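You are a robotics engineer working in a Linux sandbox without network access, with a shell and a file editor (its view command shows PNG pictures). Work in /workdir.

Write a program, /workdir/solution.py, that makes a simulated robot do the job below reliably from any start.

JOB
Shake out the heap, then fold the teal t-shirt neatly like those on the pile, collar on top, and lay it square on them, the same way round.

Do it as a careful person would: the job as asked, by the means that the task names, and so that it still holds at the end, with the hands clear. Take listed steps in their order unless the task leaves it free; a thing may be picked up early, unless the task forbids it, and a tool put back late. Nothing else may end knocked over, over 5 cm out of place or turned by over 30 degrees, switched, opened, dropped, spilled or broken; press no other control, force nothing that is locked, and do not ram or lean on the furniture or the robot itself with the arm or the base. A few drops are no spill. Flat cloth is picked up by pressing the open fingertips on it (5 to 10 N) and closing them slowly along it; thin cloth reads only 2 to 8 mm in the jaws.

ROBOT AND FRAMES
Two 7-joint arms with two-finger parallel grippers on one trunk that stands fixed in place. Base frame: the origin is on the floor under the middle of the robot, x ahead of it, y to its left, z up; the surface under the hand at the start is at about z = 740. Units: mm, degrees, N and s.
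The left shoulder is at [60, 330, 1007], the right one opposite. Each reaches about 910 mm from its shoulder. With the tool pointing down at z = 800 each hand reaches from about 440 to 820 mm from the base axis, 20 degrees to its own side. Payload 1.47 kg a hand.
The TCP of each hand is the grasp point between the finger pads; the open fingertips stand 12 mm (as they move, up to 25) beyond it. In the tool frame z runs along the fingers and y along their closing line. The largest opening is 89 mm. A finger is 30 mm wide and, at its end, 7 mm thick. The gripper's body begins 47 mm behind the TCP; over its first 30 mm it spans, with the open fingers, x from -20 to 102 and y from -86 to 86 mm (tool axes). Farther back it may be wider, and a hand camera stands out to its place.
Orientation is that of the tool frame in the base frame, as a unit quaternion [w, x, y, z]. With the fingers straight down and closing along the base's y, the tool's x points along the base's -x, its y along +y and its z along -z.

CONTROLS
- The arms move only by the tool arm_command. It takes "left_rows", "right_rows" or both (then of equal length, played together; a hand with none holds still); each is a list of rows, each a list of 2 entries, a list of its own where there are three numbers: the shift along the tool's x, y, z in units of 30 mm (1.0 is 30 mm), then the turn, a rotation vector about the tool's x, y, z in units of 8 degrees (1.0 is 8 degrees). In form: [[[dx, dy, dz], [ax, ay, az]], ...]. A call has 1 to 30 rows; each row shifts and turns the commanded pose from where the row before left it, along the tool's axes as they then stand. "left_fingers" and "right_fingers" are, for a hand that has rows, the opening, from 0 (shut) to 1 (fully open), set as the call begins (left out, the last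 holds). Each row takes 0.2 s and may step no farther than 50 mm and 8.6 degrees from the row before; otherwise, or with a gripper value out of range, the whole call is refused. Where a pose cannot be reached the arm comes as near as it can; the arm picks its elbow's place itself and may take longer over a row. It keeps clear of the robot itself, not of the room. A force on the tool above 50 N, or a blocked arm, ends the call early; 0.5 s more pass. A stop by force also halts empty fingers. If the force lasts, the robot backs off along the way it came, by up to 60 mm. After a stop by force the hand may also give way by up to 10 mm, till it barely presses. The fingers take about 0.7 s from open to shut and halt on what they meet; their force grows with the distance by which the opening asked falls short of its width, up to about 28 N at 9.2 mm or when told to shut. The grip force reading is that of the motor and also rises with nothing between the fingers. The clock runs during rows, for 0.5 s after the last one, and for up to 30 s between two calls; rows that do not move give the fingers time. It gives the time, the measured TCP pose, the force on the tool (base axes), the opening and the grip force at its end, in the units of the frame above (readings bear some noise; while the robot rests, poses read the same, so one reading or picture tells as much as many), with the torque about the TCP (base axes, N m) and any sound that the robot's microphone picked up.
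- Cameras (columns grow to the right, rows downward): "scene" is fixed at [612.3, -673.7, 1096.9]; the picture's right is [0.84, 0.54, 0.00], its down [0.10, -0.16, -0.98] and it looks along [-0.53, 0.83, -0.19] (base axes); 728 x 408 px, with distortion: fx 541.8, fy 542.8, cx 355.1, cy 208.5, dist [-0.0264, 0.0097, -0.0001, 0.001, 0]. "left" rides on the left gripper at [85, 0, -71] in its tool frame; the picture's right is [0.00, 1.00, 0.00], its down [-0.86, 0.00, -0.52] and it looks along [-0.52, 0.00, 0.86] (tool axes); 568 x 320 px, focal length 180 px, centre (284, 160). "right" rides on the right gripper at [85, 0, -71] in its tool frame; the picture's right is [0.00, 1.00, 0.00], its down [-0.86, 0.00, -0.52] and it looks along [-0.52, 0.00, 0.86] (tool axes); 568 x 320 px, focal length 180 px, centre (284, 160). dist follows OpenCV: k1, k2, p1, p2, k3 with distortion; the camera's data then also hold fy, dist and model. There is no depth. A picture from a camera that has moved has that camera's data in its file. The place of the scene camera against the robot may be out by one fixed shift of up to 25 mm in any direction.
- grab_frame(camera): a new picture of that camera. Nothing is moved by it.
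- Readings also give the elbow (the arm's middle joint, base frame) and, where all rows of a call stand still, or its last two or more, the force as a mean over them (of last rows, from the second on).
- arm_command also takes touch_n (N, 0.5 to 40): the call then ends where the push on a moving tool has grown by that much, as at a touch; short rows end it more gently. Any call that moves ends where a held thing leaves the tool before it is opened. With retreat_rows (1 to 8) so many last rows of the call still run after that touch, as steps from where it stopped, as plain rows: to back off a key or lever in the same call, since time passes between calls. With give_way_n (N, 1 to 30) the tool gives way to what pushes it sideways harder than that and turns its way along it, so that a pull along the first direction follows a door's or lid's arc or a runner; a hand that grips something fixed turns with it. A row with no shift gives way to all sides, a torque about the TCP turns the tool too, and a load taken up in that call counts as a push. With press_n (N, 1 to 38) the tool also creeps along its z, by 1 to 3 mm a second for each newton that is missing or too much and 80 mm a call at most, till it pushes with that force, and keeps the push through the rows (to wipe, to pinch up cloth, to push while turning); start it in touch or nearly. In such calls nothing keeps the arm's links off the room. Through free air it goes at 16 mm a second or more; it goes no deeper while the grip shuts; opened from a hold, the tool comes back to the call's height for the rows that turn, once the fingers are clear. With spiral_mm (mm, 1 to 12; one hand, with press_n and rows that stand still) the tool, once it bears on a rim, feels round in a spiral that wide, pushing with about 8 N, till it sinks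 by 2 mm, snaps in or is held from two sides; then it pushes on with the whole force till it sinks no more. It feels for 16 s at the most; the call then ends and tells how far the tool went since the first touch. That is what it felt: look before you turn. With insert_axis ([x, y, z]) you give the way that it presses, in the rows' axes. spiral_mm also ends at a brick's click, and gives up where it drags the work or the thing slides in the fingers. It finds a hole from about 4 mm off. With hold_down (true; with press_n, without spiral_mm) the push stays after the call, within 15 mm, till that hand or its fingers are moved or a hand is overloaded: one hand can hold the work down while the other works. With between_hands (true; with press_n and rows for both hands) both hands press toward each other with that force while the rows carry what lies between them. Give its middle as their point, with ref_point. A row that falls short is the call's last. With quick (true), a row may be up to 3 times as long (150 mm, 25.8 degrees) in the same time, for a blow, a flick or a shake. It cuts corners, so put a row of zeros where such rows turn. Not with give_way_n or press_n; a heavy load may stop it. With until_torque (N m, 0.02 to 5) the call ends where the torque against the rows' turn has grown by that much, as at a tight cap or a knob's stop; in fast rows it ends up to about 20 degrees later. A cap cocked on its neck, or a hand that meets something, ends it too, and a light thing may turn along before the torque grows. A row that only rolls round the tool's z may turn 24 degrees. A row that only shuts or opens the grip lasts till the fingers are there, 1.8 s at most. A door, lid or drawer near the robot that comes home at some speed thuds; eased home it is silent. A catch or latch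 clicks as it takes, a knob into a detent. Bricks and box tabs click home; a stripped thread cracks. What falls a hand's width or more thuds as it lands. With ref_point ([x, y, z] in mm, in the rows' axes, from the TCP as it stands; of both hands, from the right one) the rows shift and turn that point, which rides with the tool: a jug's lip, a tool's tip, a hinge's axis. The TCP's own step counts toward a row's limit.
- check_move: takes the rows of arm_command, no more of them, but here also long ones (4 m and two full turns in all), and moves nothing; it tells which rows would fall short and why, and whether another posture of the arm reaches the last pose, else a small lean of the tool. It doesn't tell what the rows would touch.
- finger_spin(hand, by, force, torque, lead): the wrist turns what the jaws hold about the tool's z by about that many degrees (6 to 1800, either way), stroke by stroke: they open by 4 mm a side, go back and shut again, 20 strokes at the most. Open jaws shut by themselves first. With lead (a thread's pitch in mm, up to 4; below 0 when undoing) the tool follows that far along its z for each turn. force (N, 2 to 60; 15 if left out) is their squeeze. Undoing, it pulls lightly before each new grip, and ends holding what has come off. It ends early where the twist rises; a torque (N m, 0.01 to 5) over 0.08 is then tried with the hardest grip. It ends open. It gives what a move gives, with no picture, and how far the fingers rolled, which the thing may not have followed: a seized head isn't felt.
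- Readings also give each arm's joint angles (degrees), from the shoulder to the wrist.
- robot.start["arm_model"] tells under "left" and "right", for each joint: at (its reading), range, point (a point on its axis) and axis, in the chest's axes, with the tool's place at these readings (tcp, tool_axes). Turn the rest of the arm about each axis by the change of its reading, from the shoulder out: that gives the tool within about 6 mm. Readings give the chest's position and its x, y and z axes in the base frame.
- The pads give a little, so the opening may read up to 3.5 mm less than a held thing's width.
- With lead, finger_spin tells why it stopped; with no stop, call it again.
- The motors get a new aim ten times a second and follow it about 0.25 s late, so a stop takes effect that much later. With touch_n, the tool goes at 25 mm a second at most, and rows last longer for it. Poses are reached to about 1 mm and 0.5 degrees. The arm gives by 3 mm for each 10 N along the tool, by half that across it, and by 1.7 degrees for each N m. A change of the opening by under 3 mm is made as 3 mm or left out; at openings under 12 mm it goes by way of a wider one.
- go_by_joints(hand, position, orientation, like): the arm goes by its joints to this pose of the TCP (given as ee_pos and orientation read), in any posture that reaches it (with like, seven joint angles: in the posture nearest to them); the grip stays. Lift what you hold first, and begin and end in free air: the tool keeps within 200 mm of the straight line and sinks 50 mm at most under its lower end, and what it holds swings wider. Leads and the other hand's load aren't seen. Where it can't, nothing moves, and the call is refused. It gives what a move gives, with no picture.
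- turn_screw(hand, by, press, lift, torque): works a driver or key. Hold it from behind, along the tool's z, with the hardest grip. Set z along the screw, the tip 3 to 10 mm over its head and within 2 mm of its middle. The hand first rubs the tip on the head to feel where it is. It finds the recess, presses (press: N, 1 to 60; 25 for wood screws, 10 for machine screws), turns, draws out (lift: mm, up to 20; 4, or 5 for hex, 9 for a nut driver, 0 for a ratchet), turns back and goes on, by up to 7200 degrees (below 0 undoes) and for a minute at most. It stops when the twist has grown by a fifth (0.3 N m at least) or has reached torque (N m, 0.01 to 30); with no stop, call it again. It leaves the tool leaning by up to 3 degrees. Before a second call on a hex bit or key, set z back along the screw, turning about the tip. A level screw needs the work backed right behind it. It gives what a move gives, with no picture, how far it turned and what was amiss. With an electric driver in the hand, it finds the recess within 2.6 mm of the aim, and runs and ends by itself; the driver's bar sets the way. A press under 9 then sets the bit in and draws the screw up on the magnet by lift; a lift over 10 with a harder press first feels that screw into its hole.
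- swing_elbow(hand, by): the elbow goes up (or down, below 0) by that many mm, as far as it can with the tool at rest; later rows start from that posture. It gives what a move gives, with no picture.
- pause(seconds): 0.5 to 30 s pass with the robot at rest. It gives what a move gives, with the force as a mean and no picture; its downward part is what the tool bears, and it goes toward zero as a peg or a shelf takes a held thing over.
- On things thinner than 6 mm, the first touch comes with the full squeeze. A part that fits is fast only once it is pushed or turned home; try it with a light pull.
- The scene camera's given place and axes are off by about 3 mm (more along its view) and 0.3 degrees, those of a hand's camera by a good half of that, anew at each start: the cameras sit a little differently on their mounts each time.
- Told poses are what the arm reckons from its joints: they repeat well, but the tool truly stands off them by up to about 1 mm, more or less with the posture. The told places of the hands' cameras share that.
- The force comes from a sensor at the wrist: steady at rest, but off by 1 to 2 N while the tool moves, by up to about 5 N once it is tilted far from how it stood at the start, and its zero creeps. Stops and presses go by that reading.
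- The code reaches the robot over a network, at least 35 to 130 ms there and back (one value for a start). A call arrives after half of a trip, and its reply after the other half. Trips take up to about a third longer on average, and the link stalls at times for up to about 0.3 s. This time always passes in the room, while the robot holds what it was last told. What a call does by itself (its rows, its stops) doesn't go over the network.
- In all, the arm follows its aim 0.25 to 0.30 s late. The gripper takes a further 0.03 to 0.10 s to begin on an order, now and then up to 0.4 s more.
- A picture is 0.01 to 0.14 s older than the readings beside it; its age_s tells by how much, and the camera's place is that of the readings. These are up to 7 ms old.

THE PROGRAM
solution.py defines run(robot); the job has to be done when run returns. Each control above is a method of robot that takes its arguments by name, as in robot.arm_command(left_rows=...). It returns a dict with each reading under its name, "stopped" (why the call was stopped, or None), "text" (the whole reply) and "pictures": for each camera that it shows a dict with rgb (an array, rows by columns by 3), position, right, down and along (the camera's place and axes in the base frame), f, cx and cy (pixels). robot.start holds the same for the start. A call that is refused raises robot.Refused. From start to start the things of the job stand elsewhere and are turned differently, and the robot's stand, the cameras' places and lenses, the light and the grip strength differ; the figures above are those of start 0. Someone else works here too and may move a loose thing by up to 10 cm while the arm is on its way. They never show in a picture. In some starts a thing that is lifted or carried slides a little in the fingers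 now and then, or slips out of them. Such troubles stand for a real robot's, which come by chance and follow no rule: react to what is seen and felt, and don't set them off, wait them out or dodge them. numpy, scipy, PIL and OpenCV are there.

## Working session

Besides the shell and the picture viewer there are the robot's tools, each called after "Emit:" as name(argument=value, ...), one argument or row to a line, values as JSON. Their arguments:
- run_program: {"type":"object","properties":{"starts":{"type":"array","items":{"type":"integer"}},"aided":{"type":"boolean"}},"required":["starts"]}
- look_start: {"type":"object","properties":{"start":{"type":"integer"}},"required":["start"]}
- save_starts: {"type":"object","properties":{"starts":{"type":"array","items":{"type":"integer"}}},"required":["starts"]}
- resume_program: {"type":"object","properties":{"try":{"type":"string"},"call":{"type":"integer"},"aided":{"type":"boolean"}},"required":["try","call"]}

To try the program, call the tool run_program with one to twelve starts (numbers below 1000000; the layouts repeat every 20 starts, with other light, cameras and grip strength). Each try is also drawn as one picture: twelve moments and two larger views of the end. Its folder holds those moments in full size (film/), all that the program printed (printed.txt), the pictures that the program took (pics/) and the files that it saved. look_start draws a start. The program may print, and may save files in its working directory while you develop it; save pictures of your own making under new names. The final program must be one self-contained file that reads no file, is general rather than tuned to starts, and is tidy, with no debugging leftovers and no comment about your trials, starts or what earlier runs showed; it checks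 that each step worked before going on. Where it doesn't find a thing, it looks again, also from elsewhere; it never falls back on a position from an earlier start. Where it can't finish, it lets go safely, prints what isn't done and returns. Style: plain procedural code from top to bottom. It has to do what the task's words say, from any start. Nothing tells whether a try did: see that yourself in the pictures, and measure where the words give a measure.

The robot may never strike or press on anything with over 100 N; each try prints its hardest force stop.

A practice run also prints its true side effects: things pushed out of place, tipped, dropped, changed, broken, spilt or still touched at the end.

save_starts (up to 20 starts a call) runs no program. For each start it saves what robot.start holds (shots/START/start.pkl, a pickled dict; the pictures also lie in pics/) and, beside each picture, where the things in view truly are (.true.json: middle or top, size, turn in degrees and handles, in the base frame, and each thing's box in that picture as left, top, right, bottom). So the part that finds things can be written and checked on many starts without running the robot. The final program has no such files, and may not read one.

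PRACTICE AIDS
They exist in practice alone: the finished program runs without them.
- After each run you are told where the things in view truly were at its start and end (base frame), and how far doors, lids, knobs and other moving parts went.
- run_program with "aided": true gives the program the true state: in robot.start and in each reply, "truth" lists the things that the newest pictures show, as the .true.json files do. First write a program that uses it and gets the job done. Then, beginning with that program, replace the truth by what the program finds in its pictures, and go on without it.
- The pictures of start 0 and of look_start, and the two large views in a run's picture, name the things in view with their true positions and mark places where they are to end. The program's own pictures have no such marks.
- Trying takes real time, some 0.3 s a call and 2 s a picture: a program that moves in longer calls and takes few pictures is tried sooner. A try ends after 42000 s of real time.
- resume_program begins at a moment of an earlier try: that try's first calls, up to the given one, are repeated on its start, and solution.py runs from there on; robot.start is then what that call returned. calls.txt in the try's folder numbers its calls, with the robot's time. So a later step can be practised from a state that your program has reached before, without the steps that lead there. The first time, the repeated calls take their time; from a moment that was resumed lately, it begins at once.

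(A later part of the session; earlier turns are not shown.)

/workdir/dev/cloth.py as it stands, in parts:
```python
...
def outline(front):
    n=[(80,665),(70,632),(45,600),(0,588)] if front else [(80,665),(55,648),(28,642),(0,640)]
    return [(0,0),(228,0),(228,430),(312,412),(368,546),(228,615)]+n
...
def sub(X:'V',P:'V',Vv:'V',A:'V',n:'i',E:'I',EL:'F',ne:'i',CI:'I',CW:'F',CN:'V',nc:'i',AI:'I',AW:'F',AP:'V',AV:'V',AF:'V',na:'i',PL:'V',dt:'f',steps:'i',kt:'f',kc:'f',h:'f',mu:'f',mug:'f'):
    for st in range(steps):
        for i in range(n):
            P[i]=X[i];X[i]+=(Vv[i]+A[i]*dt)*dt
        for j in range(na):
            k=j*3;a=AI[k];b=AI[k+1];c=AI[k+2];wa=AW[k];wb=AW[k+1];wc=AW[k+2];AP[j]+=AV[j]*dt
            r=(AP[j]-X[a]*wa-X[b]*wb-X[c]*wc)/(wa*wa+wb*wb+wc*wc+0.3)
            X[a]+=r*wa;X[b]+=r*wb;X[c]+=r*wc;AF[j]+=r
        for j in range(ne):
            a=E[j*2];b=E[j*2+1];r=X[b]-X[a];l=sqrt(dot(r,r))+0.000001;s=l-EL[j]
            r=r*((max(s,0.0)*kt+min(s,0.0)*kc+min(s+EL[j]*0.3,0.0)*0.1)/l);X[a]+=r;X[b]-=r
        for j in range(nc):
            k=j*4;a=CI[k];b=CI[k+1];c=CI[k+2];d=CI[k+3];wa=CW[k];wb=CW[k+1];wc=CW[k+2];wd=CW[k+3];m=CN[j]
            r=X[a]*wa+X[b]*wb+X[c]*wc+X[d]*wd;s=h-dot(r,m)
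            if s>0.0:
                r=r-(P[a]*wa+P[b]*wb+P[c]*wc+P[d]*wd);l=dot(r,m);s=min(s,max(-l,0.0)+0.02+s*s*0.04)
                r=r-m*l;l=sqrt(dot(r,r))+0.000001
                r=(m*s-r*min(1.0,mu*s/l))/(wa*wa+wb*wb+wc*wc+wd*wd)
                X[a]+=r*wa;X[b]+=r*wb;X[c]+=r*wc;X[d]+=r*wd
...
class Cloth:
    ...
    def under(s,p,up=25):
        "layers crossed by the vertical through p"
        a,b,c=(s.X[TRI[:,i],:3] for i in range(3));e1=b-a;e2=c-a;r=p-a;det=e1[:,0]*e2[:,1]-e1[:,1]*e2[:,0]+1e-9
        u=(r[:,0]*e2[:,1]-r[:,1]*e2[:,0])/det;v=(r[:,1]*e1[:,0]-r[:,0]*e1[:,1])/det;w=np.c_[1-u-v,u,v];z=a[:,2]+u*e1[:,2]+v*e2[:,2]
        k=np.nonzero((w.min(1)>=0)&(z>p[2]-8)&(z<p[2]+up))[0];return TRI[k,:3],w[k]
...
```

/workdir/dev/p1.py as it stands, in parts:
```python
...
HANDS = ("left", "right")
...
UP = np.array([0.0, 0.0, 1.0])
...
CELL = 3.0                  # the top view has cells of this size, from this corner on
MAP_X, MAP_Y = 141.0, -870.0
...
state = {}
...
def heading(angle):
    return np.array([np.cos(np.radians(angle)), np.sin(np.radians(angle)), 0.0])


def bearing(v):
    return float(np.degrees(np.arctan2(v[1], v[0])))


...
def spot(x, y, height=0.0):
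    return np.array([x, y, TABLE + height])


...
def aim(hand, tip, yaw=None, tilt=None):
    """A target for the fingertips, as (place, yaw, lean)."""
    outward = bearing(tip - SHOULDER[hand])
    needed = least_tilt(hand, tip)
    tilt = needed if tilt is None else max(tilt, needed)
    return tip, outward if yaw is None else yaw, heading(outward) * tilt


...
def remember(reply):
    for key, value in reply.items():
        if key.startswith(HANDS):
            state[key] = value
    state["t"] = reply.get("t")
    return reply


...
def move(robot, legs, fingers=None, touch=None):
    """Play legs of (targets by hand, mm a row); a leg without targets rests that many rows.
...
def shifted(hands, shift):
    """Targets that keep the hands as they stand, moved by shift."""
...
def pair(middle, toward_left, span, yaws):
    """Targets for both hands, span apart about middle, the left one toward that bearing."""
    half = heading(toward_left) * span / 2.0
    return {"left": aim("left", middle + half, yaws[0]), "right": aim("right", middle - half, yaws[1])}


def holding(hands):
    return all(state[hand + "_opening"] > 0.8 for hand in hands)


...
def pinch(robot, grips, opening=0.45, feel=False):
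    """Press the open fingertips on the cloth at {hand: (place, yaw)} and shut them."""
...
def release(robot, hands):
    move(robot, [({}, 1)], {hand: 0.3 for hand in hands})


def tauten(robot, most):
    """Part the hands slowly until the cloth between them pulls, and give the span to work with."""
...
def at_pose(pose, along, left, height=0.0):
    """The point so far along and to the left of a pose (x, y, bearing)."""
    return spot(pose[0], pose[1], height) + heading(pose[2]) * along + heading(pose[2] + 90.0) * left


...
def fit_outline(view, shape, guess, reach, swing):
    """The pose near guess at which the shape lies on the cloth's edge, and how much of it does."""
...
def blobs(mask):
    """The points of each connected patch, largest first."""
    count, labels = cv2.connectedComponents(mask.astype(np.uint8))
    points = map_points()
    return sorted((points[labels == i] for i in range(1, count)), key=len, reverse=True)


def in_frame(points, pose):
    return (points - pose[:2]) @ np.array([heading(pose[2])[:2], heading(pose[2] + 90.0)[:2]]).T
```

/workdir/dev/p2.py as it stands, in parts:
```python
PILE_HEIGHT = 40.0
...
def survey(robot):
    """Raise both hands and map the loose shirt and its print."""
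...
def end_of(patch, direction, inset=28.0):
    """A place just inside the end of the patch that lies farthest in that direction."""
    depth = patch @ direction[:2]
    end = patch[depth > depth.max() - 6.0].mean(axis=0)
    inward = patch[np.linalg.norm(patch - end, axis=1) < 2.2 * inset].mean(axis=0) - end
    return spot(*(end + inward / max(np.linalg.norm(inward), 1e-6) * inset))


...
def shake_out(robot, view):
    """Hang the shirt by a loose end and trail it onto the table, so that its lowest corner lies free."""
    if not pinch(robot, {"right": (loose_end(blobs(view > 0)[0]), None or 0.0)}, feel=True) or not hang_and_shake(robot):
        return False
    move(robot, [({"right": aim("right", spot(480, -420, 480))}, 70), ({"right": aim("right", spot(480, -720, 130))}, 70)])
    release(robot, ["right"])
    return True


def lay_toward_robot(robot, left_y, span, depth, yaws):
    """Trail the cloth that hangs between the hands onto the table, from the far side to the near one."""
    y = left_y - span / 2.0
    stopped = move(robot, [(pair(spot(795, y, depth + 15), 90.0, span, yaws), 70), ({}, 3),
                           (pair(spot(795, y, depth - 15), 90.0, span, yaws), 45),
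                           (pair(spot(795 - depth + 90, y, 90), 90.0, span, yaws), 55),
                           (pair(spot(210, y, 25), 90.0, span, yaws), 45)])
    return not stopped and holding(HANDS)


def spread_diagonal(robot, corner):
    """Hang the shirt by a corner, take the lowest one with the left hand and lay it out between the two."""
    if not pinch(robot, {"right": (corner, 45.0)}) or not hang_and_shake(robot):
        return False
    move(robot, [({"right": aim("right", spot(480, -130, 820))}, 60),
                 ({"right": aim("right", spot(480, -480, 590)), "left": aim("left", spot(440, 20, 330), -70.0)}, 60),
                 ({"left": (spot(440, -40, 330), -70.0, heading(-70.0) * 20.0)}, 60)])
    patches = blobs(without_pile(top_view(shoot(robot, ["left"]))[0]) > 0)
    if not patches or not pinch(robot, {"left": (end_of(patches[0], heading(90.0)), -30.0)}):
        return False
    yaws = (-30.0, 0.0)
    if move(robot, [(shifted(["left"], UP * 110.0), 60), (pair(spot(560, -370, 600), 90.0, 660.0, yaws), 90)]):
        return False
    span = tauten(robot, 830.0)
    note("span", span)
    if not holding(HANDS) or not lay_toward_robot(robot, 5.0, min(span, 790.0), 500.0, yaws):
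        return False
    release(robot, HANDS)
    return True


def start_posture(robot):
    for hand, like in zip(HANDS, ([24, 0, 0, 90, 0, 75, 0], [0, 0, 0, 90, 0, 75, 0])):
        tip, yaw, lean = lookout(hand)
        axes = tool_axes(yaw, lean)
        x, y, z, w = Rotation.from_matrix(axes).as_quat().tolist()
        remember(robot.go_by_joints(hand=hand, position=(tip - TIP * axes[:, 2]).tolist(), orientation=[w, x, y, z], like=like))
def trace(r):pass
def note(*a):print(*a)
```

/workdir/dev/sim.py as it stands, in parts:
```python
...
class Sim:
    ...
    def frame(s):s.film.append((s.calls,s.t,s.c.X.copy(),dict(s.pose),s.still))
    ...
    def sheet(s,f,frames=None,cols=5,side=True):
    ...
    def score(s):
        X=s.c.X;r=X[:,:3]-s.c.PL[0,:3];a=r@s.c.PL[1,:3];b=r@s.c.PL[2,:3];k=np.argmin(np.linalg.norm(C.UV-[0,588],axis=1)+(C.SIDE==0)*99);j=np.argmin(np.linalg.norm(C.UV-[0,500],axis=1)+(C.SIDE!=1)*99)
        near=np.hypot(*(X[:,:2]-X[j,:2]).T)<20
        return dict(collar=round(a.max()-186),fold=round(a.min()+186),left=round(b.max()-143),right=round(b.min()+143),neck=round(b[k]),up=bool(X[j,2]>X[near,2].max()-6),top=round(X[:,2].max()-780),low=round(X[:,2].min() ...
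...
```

View /workdir/v/a.png

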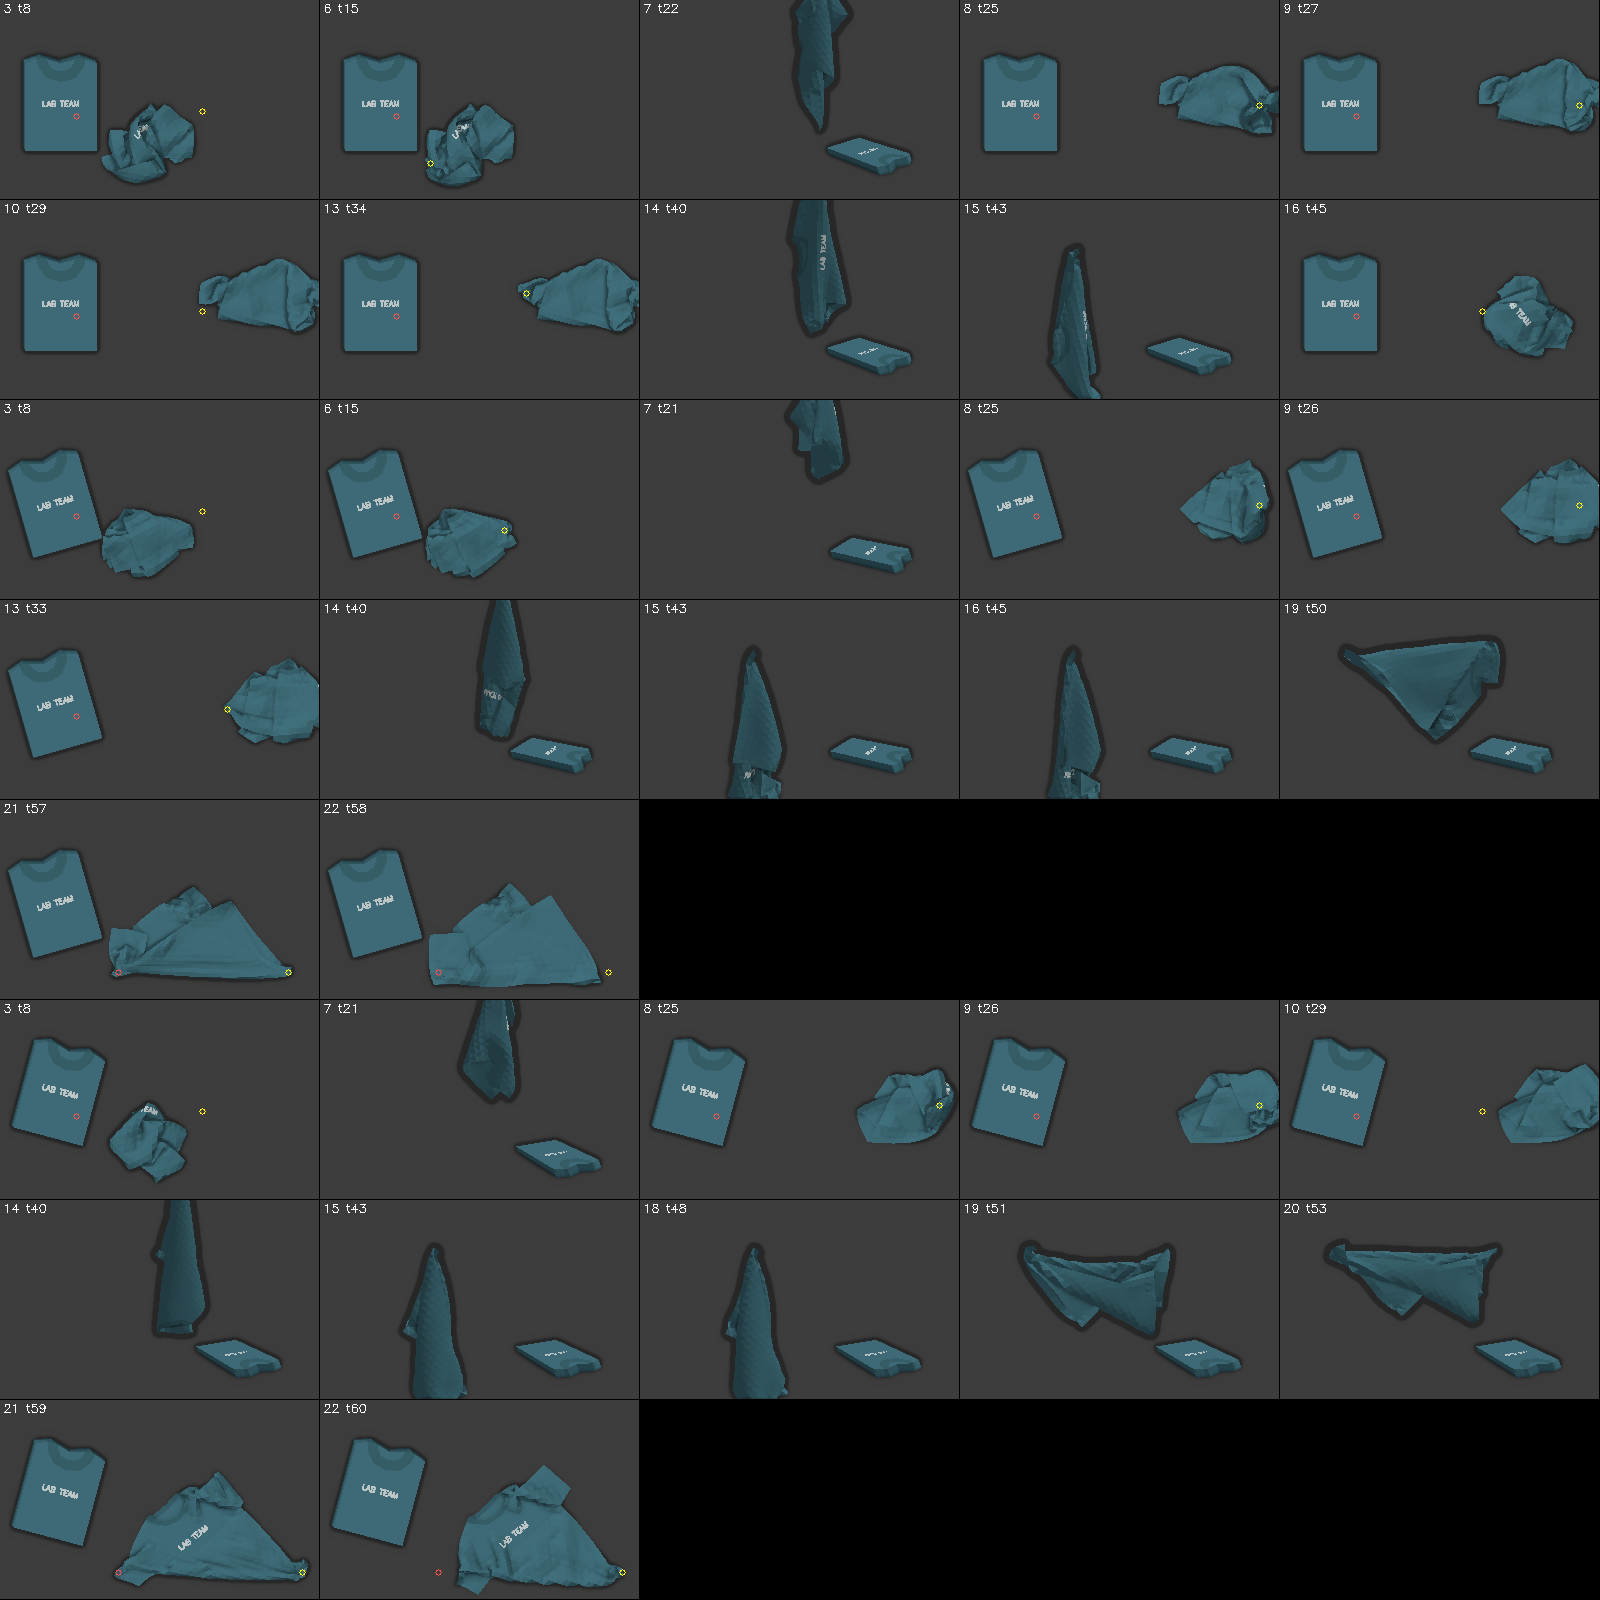

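```bash
cd /workdir/dev; python - <<'E'
s=open('cloth.py').read()
s=s.replace("""s=l-EL[j]
            r=r*((max(s,0.0)*kt+""","""s=l-EL[j]
            r=r*((dot(r-P[b]+P[a],r)/l*0.12+max(s,0.0)*kt+""")
open('cloth.py','w').write(s)
s=open('p2.py').read()
s=s.replace('heading(-70.0) * 20.0','heading(-70.0) * 35.0').replace("None or 0.0","0.0")
s=s.replace("(pair(spot(210, y, 25), 90.0, span, yaws), 45)])","(pair(spot(215, y, 40), 90.0, span, yaws), 45),\n                           (pair(spot(210, y, 20), 90.0, span - 20.0, yaws), 20)])")
s=s.replace('''def trace(r):pass
def note(*a):print(*a)
''','''
SIDE_SHAPE = outline([(0, 150), (0, -228), (400, -228)], [(615, -228), (665, -80), (640, 0), (665, 80), (645, 140)])
BASE_SHAPE = outline([(110, 228), (0, 228), (0, -228), (110, -228)])
COLLAR_SHAPE = outline([(-40, -200), (0, -80), (-25, 0), (0, 80), (-40, 200)])
FOLDED_LENGTH = 362.0


def inside_edge(view, place, outward, inset):
    """Slide place along outward until it lies inset within the cloth's edge."""
    steps = np.arange(-45.0, 90.0, CELL)
    cells = ((place[:2] + np.outer(steps, outward[:2]) - [MAP_X, MAP_Y]) / CELL).astype(np.float32)
    values = cv2.remap(view, cells[None, :, 1], cells[None, :, 0], cv2.INTER_NEAREST)[0]
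    edge = np.argmax(values <= 0)
    return place + outward * (steps[edge] - inset) if edge > 0 and values[edge] < 0 else place


def diagonal_grips(patch):
    """In a shirt laid by a hem corner and the opposite sleeve: the hem corner and the shoulder on its side."""
    ends = [end_of(patch, heading(angle)) for angle in (105.0, -105.0)]
    bulk = [np.sum(np.linalg.norm(patch - end[:2], axis=1) < 170.0) for end in ends]
    note("bulk", bulk)
    if bulk[0] < bulk[1]:
        return ends[0], None
    sleeve = patch[np.argmax(patch[:, 0])]
    ring = patch[np.abs(np.linalg.norm(patch - sleeve, axis=1) - 180.0) < 6.0]
    return ends[1], spot(*ring[np.argmax(ring @ heading(45.0)[:2])]) - heading(45.0) * 32.0


def lay_by_side(robot, shoulder, corner):
    """Hang the shirt by a shoulder and the hem corner below it, and lay it out with the collar to the left."""
    if not pinch(robot, {"left": (shoulder, -90.0), "right": (corner, -90.0)}):
        return False
    yaws = (-90.0, -90.0)
    if move(robot, [(shifted(HANDS, UP * 110.0), 60), (pair(spot(600, -340, 590), 90.0, 500.0, yaws), 90)]):
        return False
    span = tauten(robot, 680.0)
    note("span", span)
    if not holding(HANDS) or not lay_toward_robot(robot, -50.0, span, 540.0, yaws):
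        return False
    release(robot, HANDS)
    return True


def fold_hem_under(robot, view, pose, face_up):
    """Hang the shirt by both shoulders, lay its lower half down and the upper half over it, print on top."""
    near, far = (inside_edge(view, at_pose(pose, 595.0, side * 180.0), heading(pose[2]), 34.0) for side in (1, -1))
    turn = 90.0 if face_up else -90.0
    yaws = (0.0, 0.0) if face_up else (-180.0, 0.0)
    places = (near, far) if face_up else (far, near)
    if not pinch(robot, {hand: (place, yaw) for hand, place, yaw in zip(HANDS, places, yaws)}):
        return False
    span = np.linalg.norm(near - far)
    depth = np.mean(in_frame(np.array([near[:2], far[:2]]), pose)[:, 0]) - 20.0
    lower = 654.0 - FOLDED_LENGTH
    fold_x, y = 300.0, -290.0
    hem_x = fold_x + lower
    middle = (near + far) / 2.0
    legs = []
    for place, done in ((middle + [0, -60, 150], 0.0), (middle + [60, -170, 430], 0.5), (spot(hem_x, y, depth + 45), 1.0)):
        legs.append((pair(place, 90.0 + turn * (1 - done), span, np.subtract(yaws, turn * done)), 75))
    yaws = np.subtract(yaws, turn)
    if move(robot, legs + [({}, 4)]) or not holding(HANDS):
        return False
    upper = depth - lower
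    path = [spot(hem_x, y, depth), spot(fold_x - 10, y, upper + 10), spot(fold_x + 90, y, upper - 50),
            spot(fold_x + upper - 40, y, 90), spot(fold_x + upper + 5, y, 25)]
    if move(robot, [(pair(place, 90.0, span, yaws), 45) for place in path]) or not holding(HANDS):
        return False
    release(robot, HANDS)
    return True


def side_pair(pose, along, left, height, span):
    """Targets on a line along the pose, the left hand toward the collar; the right one leans in from its side."""
    far, near = (at_pose(pose, along + side * span / 2.0, left, height) for side in (1, -1))
    return {"left": aim("left", far, pose[2]),
            "right": aim("right", near, pose[2] + 180.0, np.clip(near[1] * 0.12, 0.0, 35.0))}


def fold_sides_onto_pile(robot, base, collar):
    """Hang the shirt by its left fold line and lay it on the pile, so that both sides go under."""
    far, near = at_pose(collar, -98.0, 146.0), at_pose(base, 36.0, 146.0)
    axis = bearing(far - near)
    if not pinch(robot, {"left": (far, axis), "right": (near, axis + 180.0)}):
        return False
    span = np.linalg.norm(far - near)
    middle = (far + near) / 2.0
    pile = state["pile"]
    along = -185.0 + 36.0 + span / 2.0
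    legs = [(side_pair((middle[0], middle[1], axis), 0.0, -70.0, 200.0, span), 70),
            (side_pair((middle[0], middle[1], axis), 0.0, 0.0, 560.0, span), 70),
            (side_pair(pile, along, 70.0, PILE_HEIGHT + 530.0, span), 48), ({}, 5)]
    if move(robot, legs) or not holding(HANDS):
        return False
    path = [(70.0, 495.0), (-160.0, 275.0), (-90.0, 215.0), (60.0, 90.0), (105.0, 35.0)]
    if move(robot, [(side_pair(pile, along, left, PILE_HEIGHT + height, span), 40) for left, height in path]):
        return False
    release(robot, HANDS)
    return True


def run(robot):
    remember(robot.start)
    start_posture(robot)
    stage = "heap"
    for _ in range(14):
        view, white = survey(robot)
        patch = blobs(view > 0)[0]
        note("stage", stage, state["t"])
        if stage == "heap":
            stage = "trailed" if shake_out(robot, view) else "heap"
        elif stage == "trailed":
            stage = "diagonal" if spread_diagonal(robot, end_of(patch, heading(90.0))) else "heap"
        elif stage == "diagonal":
            corner, shoulder = diagonal_grips(patch)
            if shoulder is None:
                stage = "diagonal" if spread_diagonal(robot, corner) else "heap"
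            else:
                stage = "open" if lay_by_side(robot, shoulder, corner) else "heap"
        elif stage == "open":
            pose, match = fit_outline(view, SIDE_SHAPE, (410.0, -660.0, 90.0), 90.0, 18.0)
            note("open", pose, match, white.sum())
            if match > 0.7:
                stage = "halved" if fold_hem_under(robot, view, pose, white.sum() > 30) else "heap"
            elif match > 0.35:
                shoulder = inside_edge(view, at_pose(pose, 590.0, -195.0), heading(pose[2]), 32.0)
                corner = inside_edge(view, at_pose(pose, 32.0, -195.0), -heading(pose[2]), 32.0)
                stage = "open" if lay_by_side(robot, shoulder, inside_edge(view, corner, heading(pose[2] - 90.0), 34.0)) else "heap"
            else:
                stage = "heap"
        elif stage == "halved":
            base, match = fit_outline(view, BASE_SHAPE, (300.0, -290.0, 0.0), 70.0, 12.0)
            collar, match2 = fit_outline(view, COLLAR_SHAPE, (*at_pose(base, FOLDED_LENGTH, 0.0)[:2], base[2]), 50.0, 9.0)
            note("halved", base, match, collar, match2, white.sum())
            stage = "done" if fold_sides_onto_pile(robot, base, collar) else "heap"
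        else:
            return
def trace(r):pass
def note(*a):print(*a)
''')
open('p2.py','w').write(s)
E
cat > tD.py <<'E'
from sim import *
np.set_printoptions(precision=1,suppress=True)
exec(open('p1.py').read());exec(open('p2.py').read())
for k in map(int,sys.argv[1:]):
    print('=====',k);r=Sim(k);state.clear();marks=[]
    def note(*a):
        print(*a,flush=True)
        if a[0]=='stage':r.frame();marks.append(r.film[-1]);pickle.dump((r,dict(state),a[1]),open(f'/tmp/ck{k}_{len(marks)}.pkl','wb'))
    try:run(r)
    except Exception:
        import traceback;traceback.print_exc()
    print(r.score(),r.t);r.sheet(f'/workdir/v/d{k}.png');r.sheet(f'/workdir/v/m{k}.png',marks[1:],6)
E
(python tD.py 0 2 4 > /tmp/a.txt 2>&1 &  time python tD.py 1 3 5; wait; cat /tmp/a.txt) | cut -c1-220
```

```text
===== 1
stage heap 8.3
   pinch right layers [2, 2, 2, 6] uv [[-300, 450], [-270, 450], [-210, 30], [-180, 30], [-180, 60]]
stage trailed 28.5
   pinch right layers [1, 1, 6, 4] uv [[210, 270], [300, 480], [300, 510], [330, 480], [330, 510], [360, 540]]
stage heap 45.0
   pinch right layers [6, 6, 1, 2] uv [[270, 510], [270, 540], [300, 510], [330, 480], [330, 510], [330, 570], [360, 510]]
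stage trailed 64.9
   pinch right layers [4, 4, 2, 2] uv [[-210, 300], [-210, 330], [-210, 420], [-180, 330], [-180, 360], [-180, 390], [-150, 360], [-150, 390]]
stage heap 81.4
   pinch right layers [6, 6, 2, 2] uv [[150, 270], [150, 300], [150, 330], [150, 360], [180, 270], [180, 300], [180, 330], [180, 360], [210, 300], [210, 330], [210, 360]]
stage trailed 101.2
   pinch right layers [2, 2, 2, 2] uv [-153.   90.]
stage heap 117.4
   !! call 45 right pinch layers [0, 0, 0, 0]
stage heap 126.2
   pinch right layers [3, 2, 2, 2] uv [[-330, 450], [-300, 450], [-270, 420], [-270, 450]]
stage trailed 146.0
   pinch right layers [1, 6, 8, 9] uv [[90, 240], [120, 210], [120, 240], [120, 270], [120, 360], [150, 270], [180, 180], [180, 210], [180, 270], [180, 390], [210, 120], [210, 150], [210, 180], [210, 210], [210, 300], [2
stage heap 162.7
   pinch right layers [1, 1, 5, 5] uv [[60, 30], [60, 60], [210, 570], [240, 570], [270, 510], [270, 570], [300, 510], [300, 540], [330, 480]]
stage trailed 182.7
   pinch right layers [4, 3, 5, 4] uv [[-210, 330], [-210, 360], [-210, 390], [-180, 270], [-180, 300], [-180, 360], [-150, 300], [-150, 360], [-120, 330], [-120, 360], [-90, 360], [-90, 390]]
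stage heap 199.3
   pinch right layers [2, 2, 2, 2] uv [312. 503.]
stage trailed 219.5
   pinch right layers [1, 1, 1, 3] uv [[-270, 450], [-180, 360], [-180, 390], [-150, 390], [-150, 420]]
stage heap 236.3
   !! call 88 right pinch layers [0, 0, 0, 0]
{'collar': -139, 'fold': 7, 'left': -798, 'right': -757, 'neck': -826, 'up': False, 'top': 90, 'low': -38} 242.82000000005047
===== 3
stage heap 8.3
   pinch right layers [4, 8, 4, 4] uv [[-210, 300], [-210, 360], [-210, 390], [-210, 420], [-180, 300], [-180, 360], [-180, 390], [-180, 420], [-60, 360], [-30, 330], [-30, 360]]
stage trailed 28.2
   pinch right layers [2, 2, 4, 4] uv [[270, 420], [270, 450], [300, 450], [300, 480], [300, 510], [330, 450], [330, 510], [330, 540], [360, 510], [360, 540]]
   !! call 18 left pinch layers [2, 0, 2, 0]
   pinch left layers [2, 0, 2, 0] uv [-203.   21.]
span 711.4031157227366
stage diagonal 61.8
bulk [np.int64(2209), np.int64(2018)]
   pinch left layers [2, 2, 4, 4] uv [[-210, 210], [-30, 30], [-30, 60], [0, 0], [0, 30]]
   !! call 26 right pinch layers [0, 0, 0, 0]
stage heap 69.4
   !! call 28 {'right cloth': -4} {'right': [20.0, 36.0, 28.0, 98.0, -21.0, 51.0, 56.0]}
   !! call 29 {'right cloth': -23} {'right': [21.0, 41.0, 26.0, 99.0, -23.0, 46.0, 57.0]}
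   !! call 30 right pinch layers [0, 0, 1, 3]
   !! call 30 {'right cloth': -23} {'right': [21.0, 41.0, 26.0, 99.0, -23.0, 46.0, 57.0]}
   !! call 31 {'right cloth': -24} {'left': [43.0, -20.0, -14.0, 97.0, -7.0, 88.0, 28.0], 'right': [-10.0, -22.0, 7.0, 97.0, 3.0, 88.0, -3.0]}
stage heap 78.3
   !! call 34 right pinch layers [12, 5, 4, 0]
   pinch right layers [12, 5, 4, 0] uv [[240, 570], [270, 570], [300, 450], [300, 480], [300, 540], [300, 570], [330, 450], [330, 480], [330, 510], [330, 540], [360, 540]]
   !! call 36 left pulled out
stage trailed 98.6
   pinch right layers [8, 4, 5, 5] uv [[-300, 420], [-210, 90], [-210, 180], [-180, 90], [-180, 120], [-180, 150], [-180, 180], [-150, 90], [-120, 90], [-90, 60], [-90, 90], [-60, 60], [-60, 90], [-60, 120]]
stage heap 115.0
   !! call 47 right pinch layers [1, 2, 0, 0]
stage heap 123.4
   pinch right layers [2, 1, 1, 3] uv [[-30, 600], [0, 600], [0, 630], [30, 630], [90, 630], [90, 660]]
stage trailed 143.1
   pinch right layers [1, 5, 5, 2] uv [[240, 540], [270, 510], [300, 540], [330, 450], [330, 480], [330, 510], [330, 540], [360, 540]]
stage heap 159.7
   pinch right layers [5, 3, 2, 2] uv [[150, 150], [150, 180], [150, 210], [180, 150], [180, 210], [210, 120], [210, 150]]
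stage trailed 179.6
   pinch right layers [2, 2, 5, 4] uv [[-30, 480], [0, 480], [0, 510], [60, 570], [90, 540], [90, 570], [120, 570], [120, 630], [150, 540], [150, 600], [180, 540], [180, 600]]
stage heap 195.7
   !! call 77 right pinch layers [0, 0, 0, 0]
stage heap 204.6
   !! call 81 right pinch layers [4, 3, 0, 2]
   pinch right layers [4, 3, 0, 2] uv [[-270, 570], [-240, 570], [-240, 600], [-210, 540], [-210, 600], [-180, 600]]
stage trailed 224.3
   pinch right layers [5, 5, 6, 5] uv [[90, 150], [90, 210], [120, 150], [120, 210], [150, 210], [150, 300], [180, 240], [180, 270], [180, 330], [210, 270], [210, 330]]
{'collar': -339, 'fold': -156, 'left': -741, 'right': -668, 'neck': -708, 'up': False, 'top': 617, 'low': 298} 239.30000000004867
===== 5
stage heap 8.3
   pinch right layers [4, 6, 2, 6] uv [[-240, 420], [-210, 330], [-180, 360], [-180, 390], [-150, 360], [-150, 390], [-150, 420]]
stage trailed 28.5
   pinch right layers [2, 2, 3, 3] uv [[150, 0], [180, 30], [210, 0], [210, 30]]
   pinch left layers [2, 3, 4, 4] uv [[-210, 600], [-210, 630], [-120, 630], [-90, 600], [-90, 630], [-90, 660], [-60, 630]]
span 681.4005565669255
stage diagonal 61.7
bulk [np.int64(3172), np.int64(2901)]
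   pinch left layers [2, 2, 2, 2] uv [176. 597.]
   !! call 26 right pinch layers [2, 1, 2, 0]
   pinch right layers [2, 1, 2, 0] uv [134.  15.]
span 612.3835936184403
   !! call 30 {'left cloth': -3, 'right cloth': -3} {'left': [69.0, 10.0, 0.0, 140.0, -0.0, 31.0, -21.0], 'right': [-80.0, 0.0, 15.0, 152.0, -0.0, 27.0, 25.0]}
   !! call 31 {'left cloth': -3, 'right cloth': -3} {'left': [42.0, -20.0, -13.0, 97.0, -6.0, 88.0, 28.0], 'right': [-45.0, -27.0, 28.0, 97.0, 18.0, 91.0, -15.0]}
stage open 82.0
open [ 308.  -652.    92.2] 0.3903566002845764 0
   !! call 32 {'left cloth': -3, 'right cloth': -3} {'left': [51.0, 35.0, -8.0, 100.0, 6.0, 46.0, -50.0], 'right': [-63.0, 28.0, 30.0, 117.0, -21.0, 41.0, 71.0]}
   !! call 33 {'left cloth': -3, 'right cloth': -3} {'left': [51.0, 37.0, -8.0, 100.0, 7.0, 43.0, -50.0], 'right': [-61.0, 31.0, 29.0, 117.0, -23.0, 38.0, 72.0]}
   pinch left layers [2, 2, 2, 2] uv [-138.  613.]
   pinch right layers [2, 3, 2, 2] uv [[-210, 30], [-180, 0], [-180, 30], [-120, 0], [-120, 30]]
   !! call 34 {'left cloth': -3, 'right cloth': -3} {'left': [51.0, 37.0, -8.0, 100.0, 7.0, 43.0, -50.0], 'right': [-61.0, 31.0, 29.0, 117.0, -23.0, 38.0, 72.0]}
span 621.3992635236187
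stage open 102.3
open [ 316.  -670.    94.5] 0.41952672600746155 0
   !! call 42 left pinch layers [0, 4, 2, 2]
   pinch left layers [0, 4, 2, 2] uv [[150, 570], [150, 600], [180, 570], [180, 600], [210, 600]]
   pinch right layers [2, 2, 2, 1] uv [174.  39.]
   !! call 44 right short 86
span 595.7574677728005
   !! call 47 {'left wall': -6} {'left': [70.0, -25.0, -32.0, 96.0, -17.0, 90.0, 37.0], 'right': [-130.0, 28.0, 149.0, 96.0, -20.0, 92.0, 17.0]}
stage open 122.5
open [ 308.  -660.    92.2] 0.5439751148223877 0
   pinch left layers [2, 2, 2, 2] uv [-159.  606.]
   pinch right layers [2, 2, 2, 2] uv [-190.   34.]
   !! call 52 right short 85
span 604.2145759007648
   !! call 55 {'left wall': -46} {'left': [90.0, -31.0, -41.0, 95.0, -27.0, 94.0, 45.0], 'right': [-77.0, -39.0, 40.0, 95.0, 36.0, 100.0, -29.0]}
stage open 142.6
open [ 308.  -672.    88.5] 0.5013988614082336 245
   !! call 56 left short 23
   !! call 56 {'left wall': -40} {'left': [175.0, -69.0, -109.0, 86.0, -67.0, 74.0, -15.0], 'right': [-160.0, -41.0, 116.0, 121.0, 50.0, 50.0, 16.0]}
   !! call 57 left short 9
   !! call 58 left short 6
   pinch left layers [2, 2, 2, 2] uv [196. 593.]
   !! call 58 right pinch layers [1, 0, 2, 1]
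   pinch right layers [1, 0, 2, 1] uv [95. 10.]
   !! call 60 right short 96
span 586.3526615965786
   !! call 61 right short 8
   !! call 63 {'left wall': -81} {'left': [113.0, -44.0, -45.0, 93.0, -43.0, 105.0, 57.0], 'right': [-90.0, -47.0, 41.0, 93.0, 45.0, 107.0, -36.0]}
stage open 164.4
open [ 308. -676.   87.] 0.23585662245750427 0
   !! call 64 {'left wall': -81} {'left': [113.0, -44.0, -45.0, 93.0, -43.0, 105.0, 57.0], 'right': [-90.0, -47.0, 41.0, 93.0, 45.0, 107.0, -36.0]}
stage heap 165.8
   !! call 67 right pinch layers [0, 1, 0, 0]
   !! call 68 {'left wall': -81} {'left': [113.0, -44.0, -45.0, 93.0, -43.0, 105.0, 57.0], 'right': [-95.0, -49.0, 41.0, 93.0, 48.0, 110.0, -39.0]}
stage heap 174.8
   !! call 71 right pinch layers [2, 3, 0, 1]
   pinch right layers [2, 3, 0, 1] uv [[60, 30], [90, 0], [90, 30], [150, 30], [180, 0]]
   !! call 75 {'left wall': -81} {'left': [113.0, -44.0, -45.0, 93.0, -43.0, 105.0, 57.0], 'right': [-84.0, -43.0, 41.0, 94.0, 40.0, 103.0, -33.0]}
stage trailed 195.4
   pinch right layers [2, 2, 2, 6] uv [[-360, 540], [-330, 540], [-270, 540], [-270, 570], [-240, 540]]
   !! call 80 {'left wall': -81} {'left': [133.0, -66.0, -62.0, 119.0, -62.0, 65.0, 13.0], 'right': [-94.0, -10.0, 59.0, 61.0, 14.0, 103.0, -8.0]}
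   !! call 81 left short 346
   !! call 81 {'left wall': -58} {'left': [175.0, -101.0, -89.0, 78.0, -151.0, 71.0, 77.0]}
   !! call 82 left short 562
   !! call 83 left short 562
   !! call 83 left pinch layers [0, 0, 0, 0]
   !! call 84 left short 560
stage heap 222.5
   !! call 87 right pinch layers [0, 0, 0, 0]
   !! call 88 left short 193
   !! call 88 {'left wall': -12} {'left': [125.0, -35.0, -50.0, 90.0, -35.0, 98.0, 50.0], 'right': [-76.0, -38.0, 40.0, 95.0, 35.0, 99.0, -29.0]}
stage heap 230.9
   pinch right layers [4, 2, 2, 2] uv [[-210, 0], [-210, 60], [-180, 0], [90, 90]]
   !! call 95 {'left wall': -78} {'left': [110.0, -43.0, -45.0, 93.0, -41.0, 103.0, 56.0], 'right': [-65.0, -34.0, 37.0, 96.0, 28.0, 95.0, -23.0]}
stage trailed 251.1
   !! call 98 right pinch layers [5, 1, 4, 0]
   pinch right layers [5, 1, 4, 0] uv [[-90, 540], [-60, 570], [-60, 600], [-30, 630], [0, 570], [0, 600], [0, 630]]
   !! call 100 {'left wall': -78} {'left': [131.0, -63.0, -63.0, 120.0, -60.0, 63.0, 11.0], 'right': [-72.0, -6.0, 45.0, 61.0, 7.0, 102.0, -4.0]}
   !! call 101 left short 484
   !! call 101 {'left wall': -59} {'left': [175.0, -104.0, -90.0, 89.0, -162.0, 89.0, 90.0]}
   !! call 102 left short 694
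   !! call 103 left short 777
   !! call 104 left short 778
   !! call 104 left pinch layers [0, 0, 0, 0]
{'collar': 20, 'fold': 157, 'left': -779, 'right': -677, 'neck': -712, 'up': False, 'top': 598, 'low': -9} 279.1000000000362
===== 0
stage heap 8.3
   pinch right layers [2, 2, 2, 2] uv [-197.   27.]
stage trailed 28.6
   pinch right layers [2, 2, 2, 2] uv [244. 574.]
   pinch left layers [2, 2, 3, 3] uv [[-210, 0], [-210, 30], [-180, 30], [-150, 30], [-90, 0]]
span 690.4028945423414
stage diagonal 61.8
bulk [np.int64(2636), np.int64(2998)]
   !! call 26 right pinch layers [1, 0, 3, 2]
   pinch right layers [1, 0, 3, 2] uv [[-210, 30], [-180, 0], [-180, 30], [-150, 30]]
   pinch left layers [2, 2, 2, 2] uv [334. 531.]
span 727.49945405944
   !! call 36 {'left wall': -1} {'left': [63.0, -23.0, -28.0, 96.0, -14.0, 90.0, 34.0], 'right': [-43.0, -27.0, 27.0, 97.0, 17.0, 91.0, -14.0]}
stage diagonal 96.3
bulk [np.int64(3279), np.int64(2715)]
   pinch left layers [2, 1, 2, 1] uv [-190.  595.]
   !! call 39 right pinch layers [6, 0, 0, 2]
   pinch right layers [6, 0, 0, 2] uv [[-210, 30], [-210, 60], [-180, 30], [-150, 0]]
span 590.2702973367432
   !! call 44 {'left wall': -34} {'left': [84.0, -29.0, -39.0, 96.0, -24.0, 93.0, 42.0], 'right': [-59.0, -31.0, 35.0, 96.0, 25.0, 94.0, -21.0]}
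stage open 116.6
open [ 328.  -632.    90.8] 0.6093760132789612 257
   !! call 45 {'left wall': -26} {'left': [74.0, 48.0, -42.0, 90.0, 37.0, 56.0, -70.0], 'right': [-71.0, 37.0, 45.0, 110.0, -35.0, 47.0, 83.0]}
   pinch left layers [2, 4, 2, 2] uv [[150, 570], [150, 600], [210, 600], [240, 600]]
   pinch right layers [2, 2, 2, 2] uv [195.  32.]
span 588.370833784876
stage open 136.6
open [ 320. -660.   87.] 0.5023605227470398 0
   !! call 53 left short 72
   !! call 54 left short 79
   !! call 55 left short 79
   !! call 55 left pinch layers [0, 2, 0, 2]
   pinch left layers [0, 2, 0, 2] uv [-257.  588.]
   pinch right layers [2, 6, 4, 2] uv [[-210, 0], [-210, 30], [-210, 60], [-150, 60], [-120, 0], [-120, 30], [-120, 60]]
   !! call 56 left short 93
   !! call 57 left short 5
   !! call 57 right short 162
span 549.1435634502478
   !! call 58 right short 75
   !! call 60 {'left wall': -78} {'left': [109.0, -42.0, -45.0, 94.0, -40.0, 103.0, 55.0], 'right': [-91.0, -47.0, 41.0, 93.0, 45.0, 107.0, -36.0]}
stage open 159.5
open [ 308.  -708.    82.5] 0.26372039318084717 351
   !! call 61 {'left wall': -77} {'left': [109.0, -42.0, -45.0, 94.0, -40.0, 103.0, 55.0], 'right': [-91.0, -47.0, 41.0, 93.0, 45.0, 107.0, -36.0]}
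stage heap 160.9
   !! call 64 right pinch layers [0, 0, 0, 0]
   !! call 65 {'left wall': -77} {'left': [109.0, -42.0, -45.0, 94.0, -40.0, 103.0, 55.0], 'right': [-95.0, -50.0, 40.0, 93.0, 49.0, 110.0, -39.0]}
stage heap 169.9
   pinch right layers [2, 2, 2, 2] uv [193.  24.]
   !! call 72 {'left wall': -77} {'left': [109.0, -42.0, -45.0, 94.0, -40.0, 103.0, 55.0], 'right': [-80.0, -41.0, 41.0, 94.0, 38.0, 101.0, -31.0]}
stage trailed 190.5
   pinch right layers [2, 2, 4, 2] uv [[-360, 540], [-330, 450], [-330, 510], [-330, 540], [-300, 510], [30, 630]]
   !! call 77 {'left wall': -77} {'left': [131.0, -62.0, -63.0, 120.0, -58.0, 61.0, 11.0], 'right': [-85.0, -8.0, 54.0, 61.0, 11.0, 102.0, -6.0]}
   !! call 78 left short 472
   !! call 78 {'left wall': -58} {'left': [175.0, -103.0, -90.0, 89.0, -162.0, 88.0, 89.0]}
   !! call 79 left short 687
   !! call 80 left short 761
   !! call 81 left short 761
   !! call 81 left pinch layers [0, 0, 0, 0]
   !! call 82 left short 771
stage heap 220.3
   !! call 85 right pinch layers [0, 0, 0, 0]
   !! call 86 left short 539
stage heap 228.7
   pinch right layers [5, 6, 2, 2] uv [[180, 0], [180, 30], [180, 60], [180, 120], [180, 150], [210, 90], [210, 150]]
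   !! call 93 left short 225
stage trailed 248.6
   pinch right layers [4, 2, 4, 4] uv [[-270, 600], [-240, 570], [-210, 600], [-180, 600], [-150, 600], [-150, 630], [-120, 600], [-120, 630]]
   !! call 98 {'left wall': -57} {'left': [129.0, -59.0, -64.0, 120.0, -56.0, 59.0, 9.0], 'right': [-72.0, -6.0, 45.0, 61.0, 7.0, 102.0, -4.0]}
   !! call 99 left short 451
   !! call 99 {'left wall': -57} {'left': [175.0, -99.0, -90.0, 91.0, -149.0, 89.0, 89.0]}
   !! call 100 left short 677
   !! call 101 left short 729
   !! call 102 left short 729
   !! call 102 left pinch layers [0, 0, 0, 0]
   !! call 103 left short 737
stage heap 278.2
Traceback (most recent call last):
  File "/workdir/dev/tD.py", line 9, in <module>
    try:run(r)
        ~~~^^^
  File "<string>", line 227, in run
  File "<string>", line 41, in survey
  File "<string>", line 23, in without_pile
KeyError: 'pile'
   !! call 106 right pinch layers [0, 0, 0, 0]
{'collar': -232, 'fold': -237, 'left': -544, 'right': -551, 'neck': -676, 'up': True, 'top': 55, 'low': -38} 284.4800000000313
===== 2
{'collar': -308, 'fold': -178, 'left': -246, 'right': -340, 'neck': -332, 'up': False, 'top': 36, 'low': -38} 8.579999999999972
Traceback (most recent call last):
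  File "/workdir/dev/tD.py", line 12, in <module>
    print(r.score(),r.t);r.sheet(f'/workdir/v/d{k}.png');r.sheet(f'/workdir/v/m{k}.png',marks[1:],6)
                                                         ~~~~~~~^^^^^^^^^^^^^^^^^^^^^^^^^^^^^^^^^^^^
  File "/workdir/dev/sim.py", line 174, in sheet
    cv2.imwrite(f,np.vstack([np.hstack(ims[i:i+cols]) for i in range(0,len(ims),cols)])[:,:,::-1])
                  ~~~~~~~~~^^^^^^^^^^^^^^^^^^^^^^^^^^^^^^^^^^^^^^^^^^^^^^^^^^^^^^^^^^^^
ValueError: need at least one array to concatenate
real	7m6.204s
user	9m9.276s
sys	0m1.151s
```

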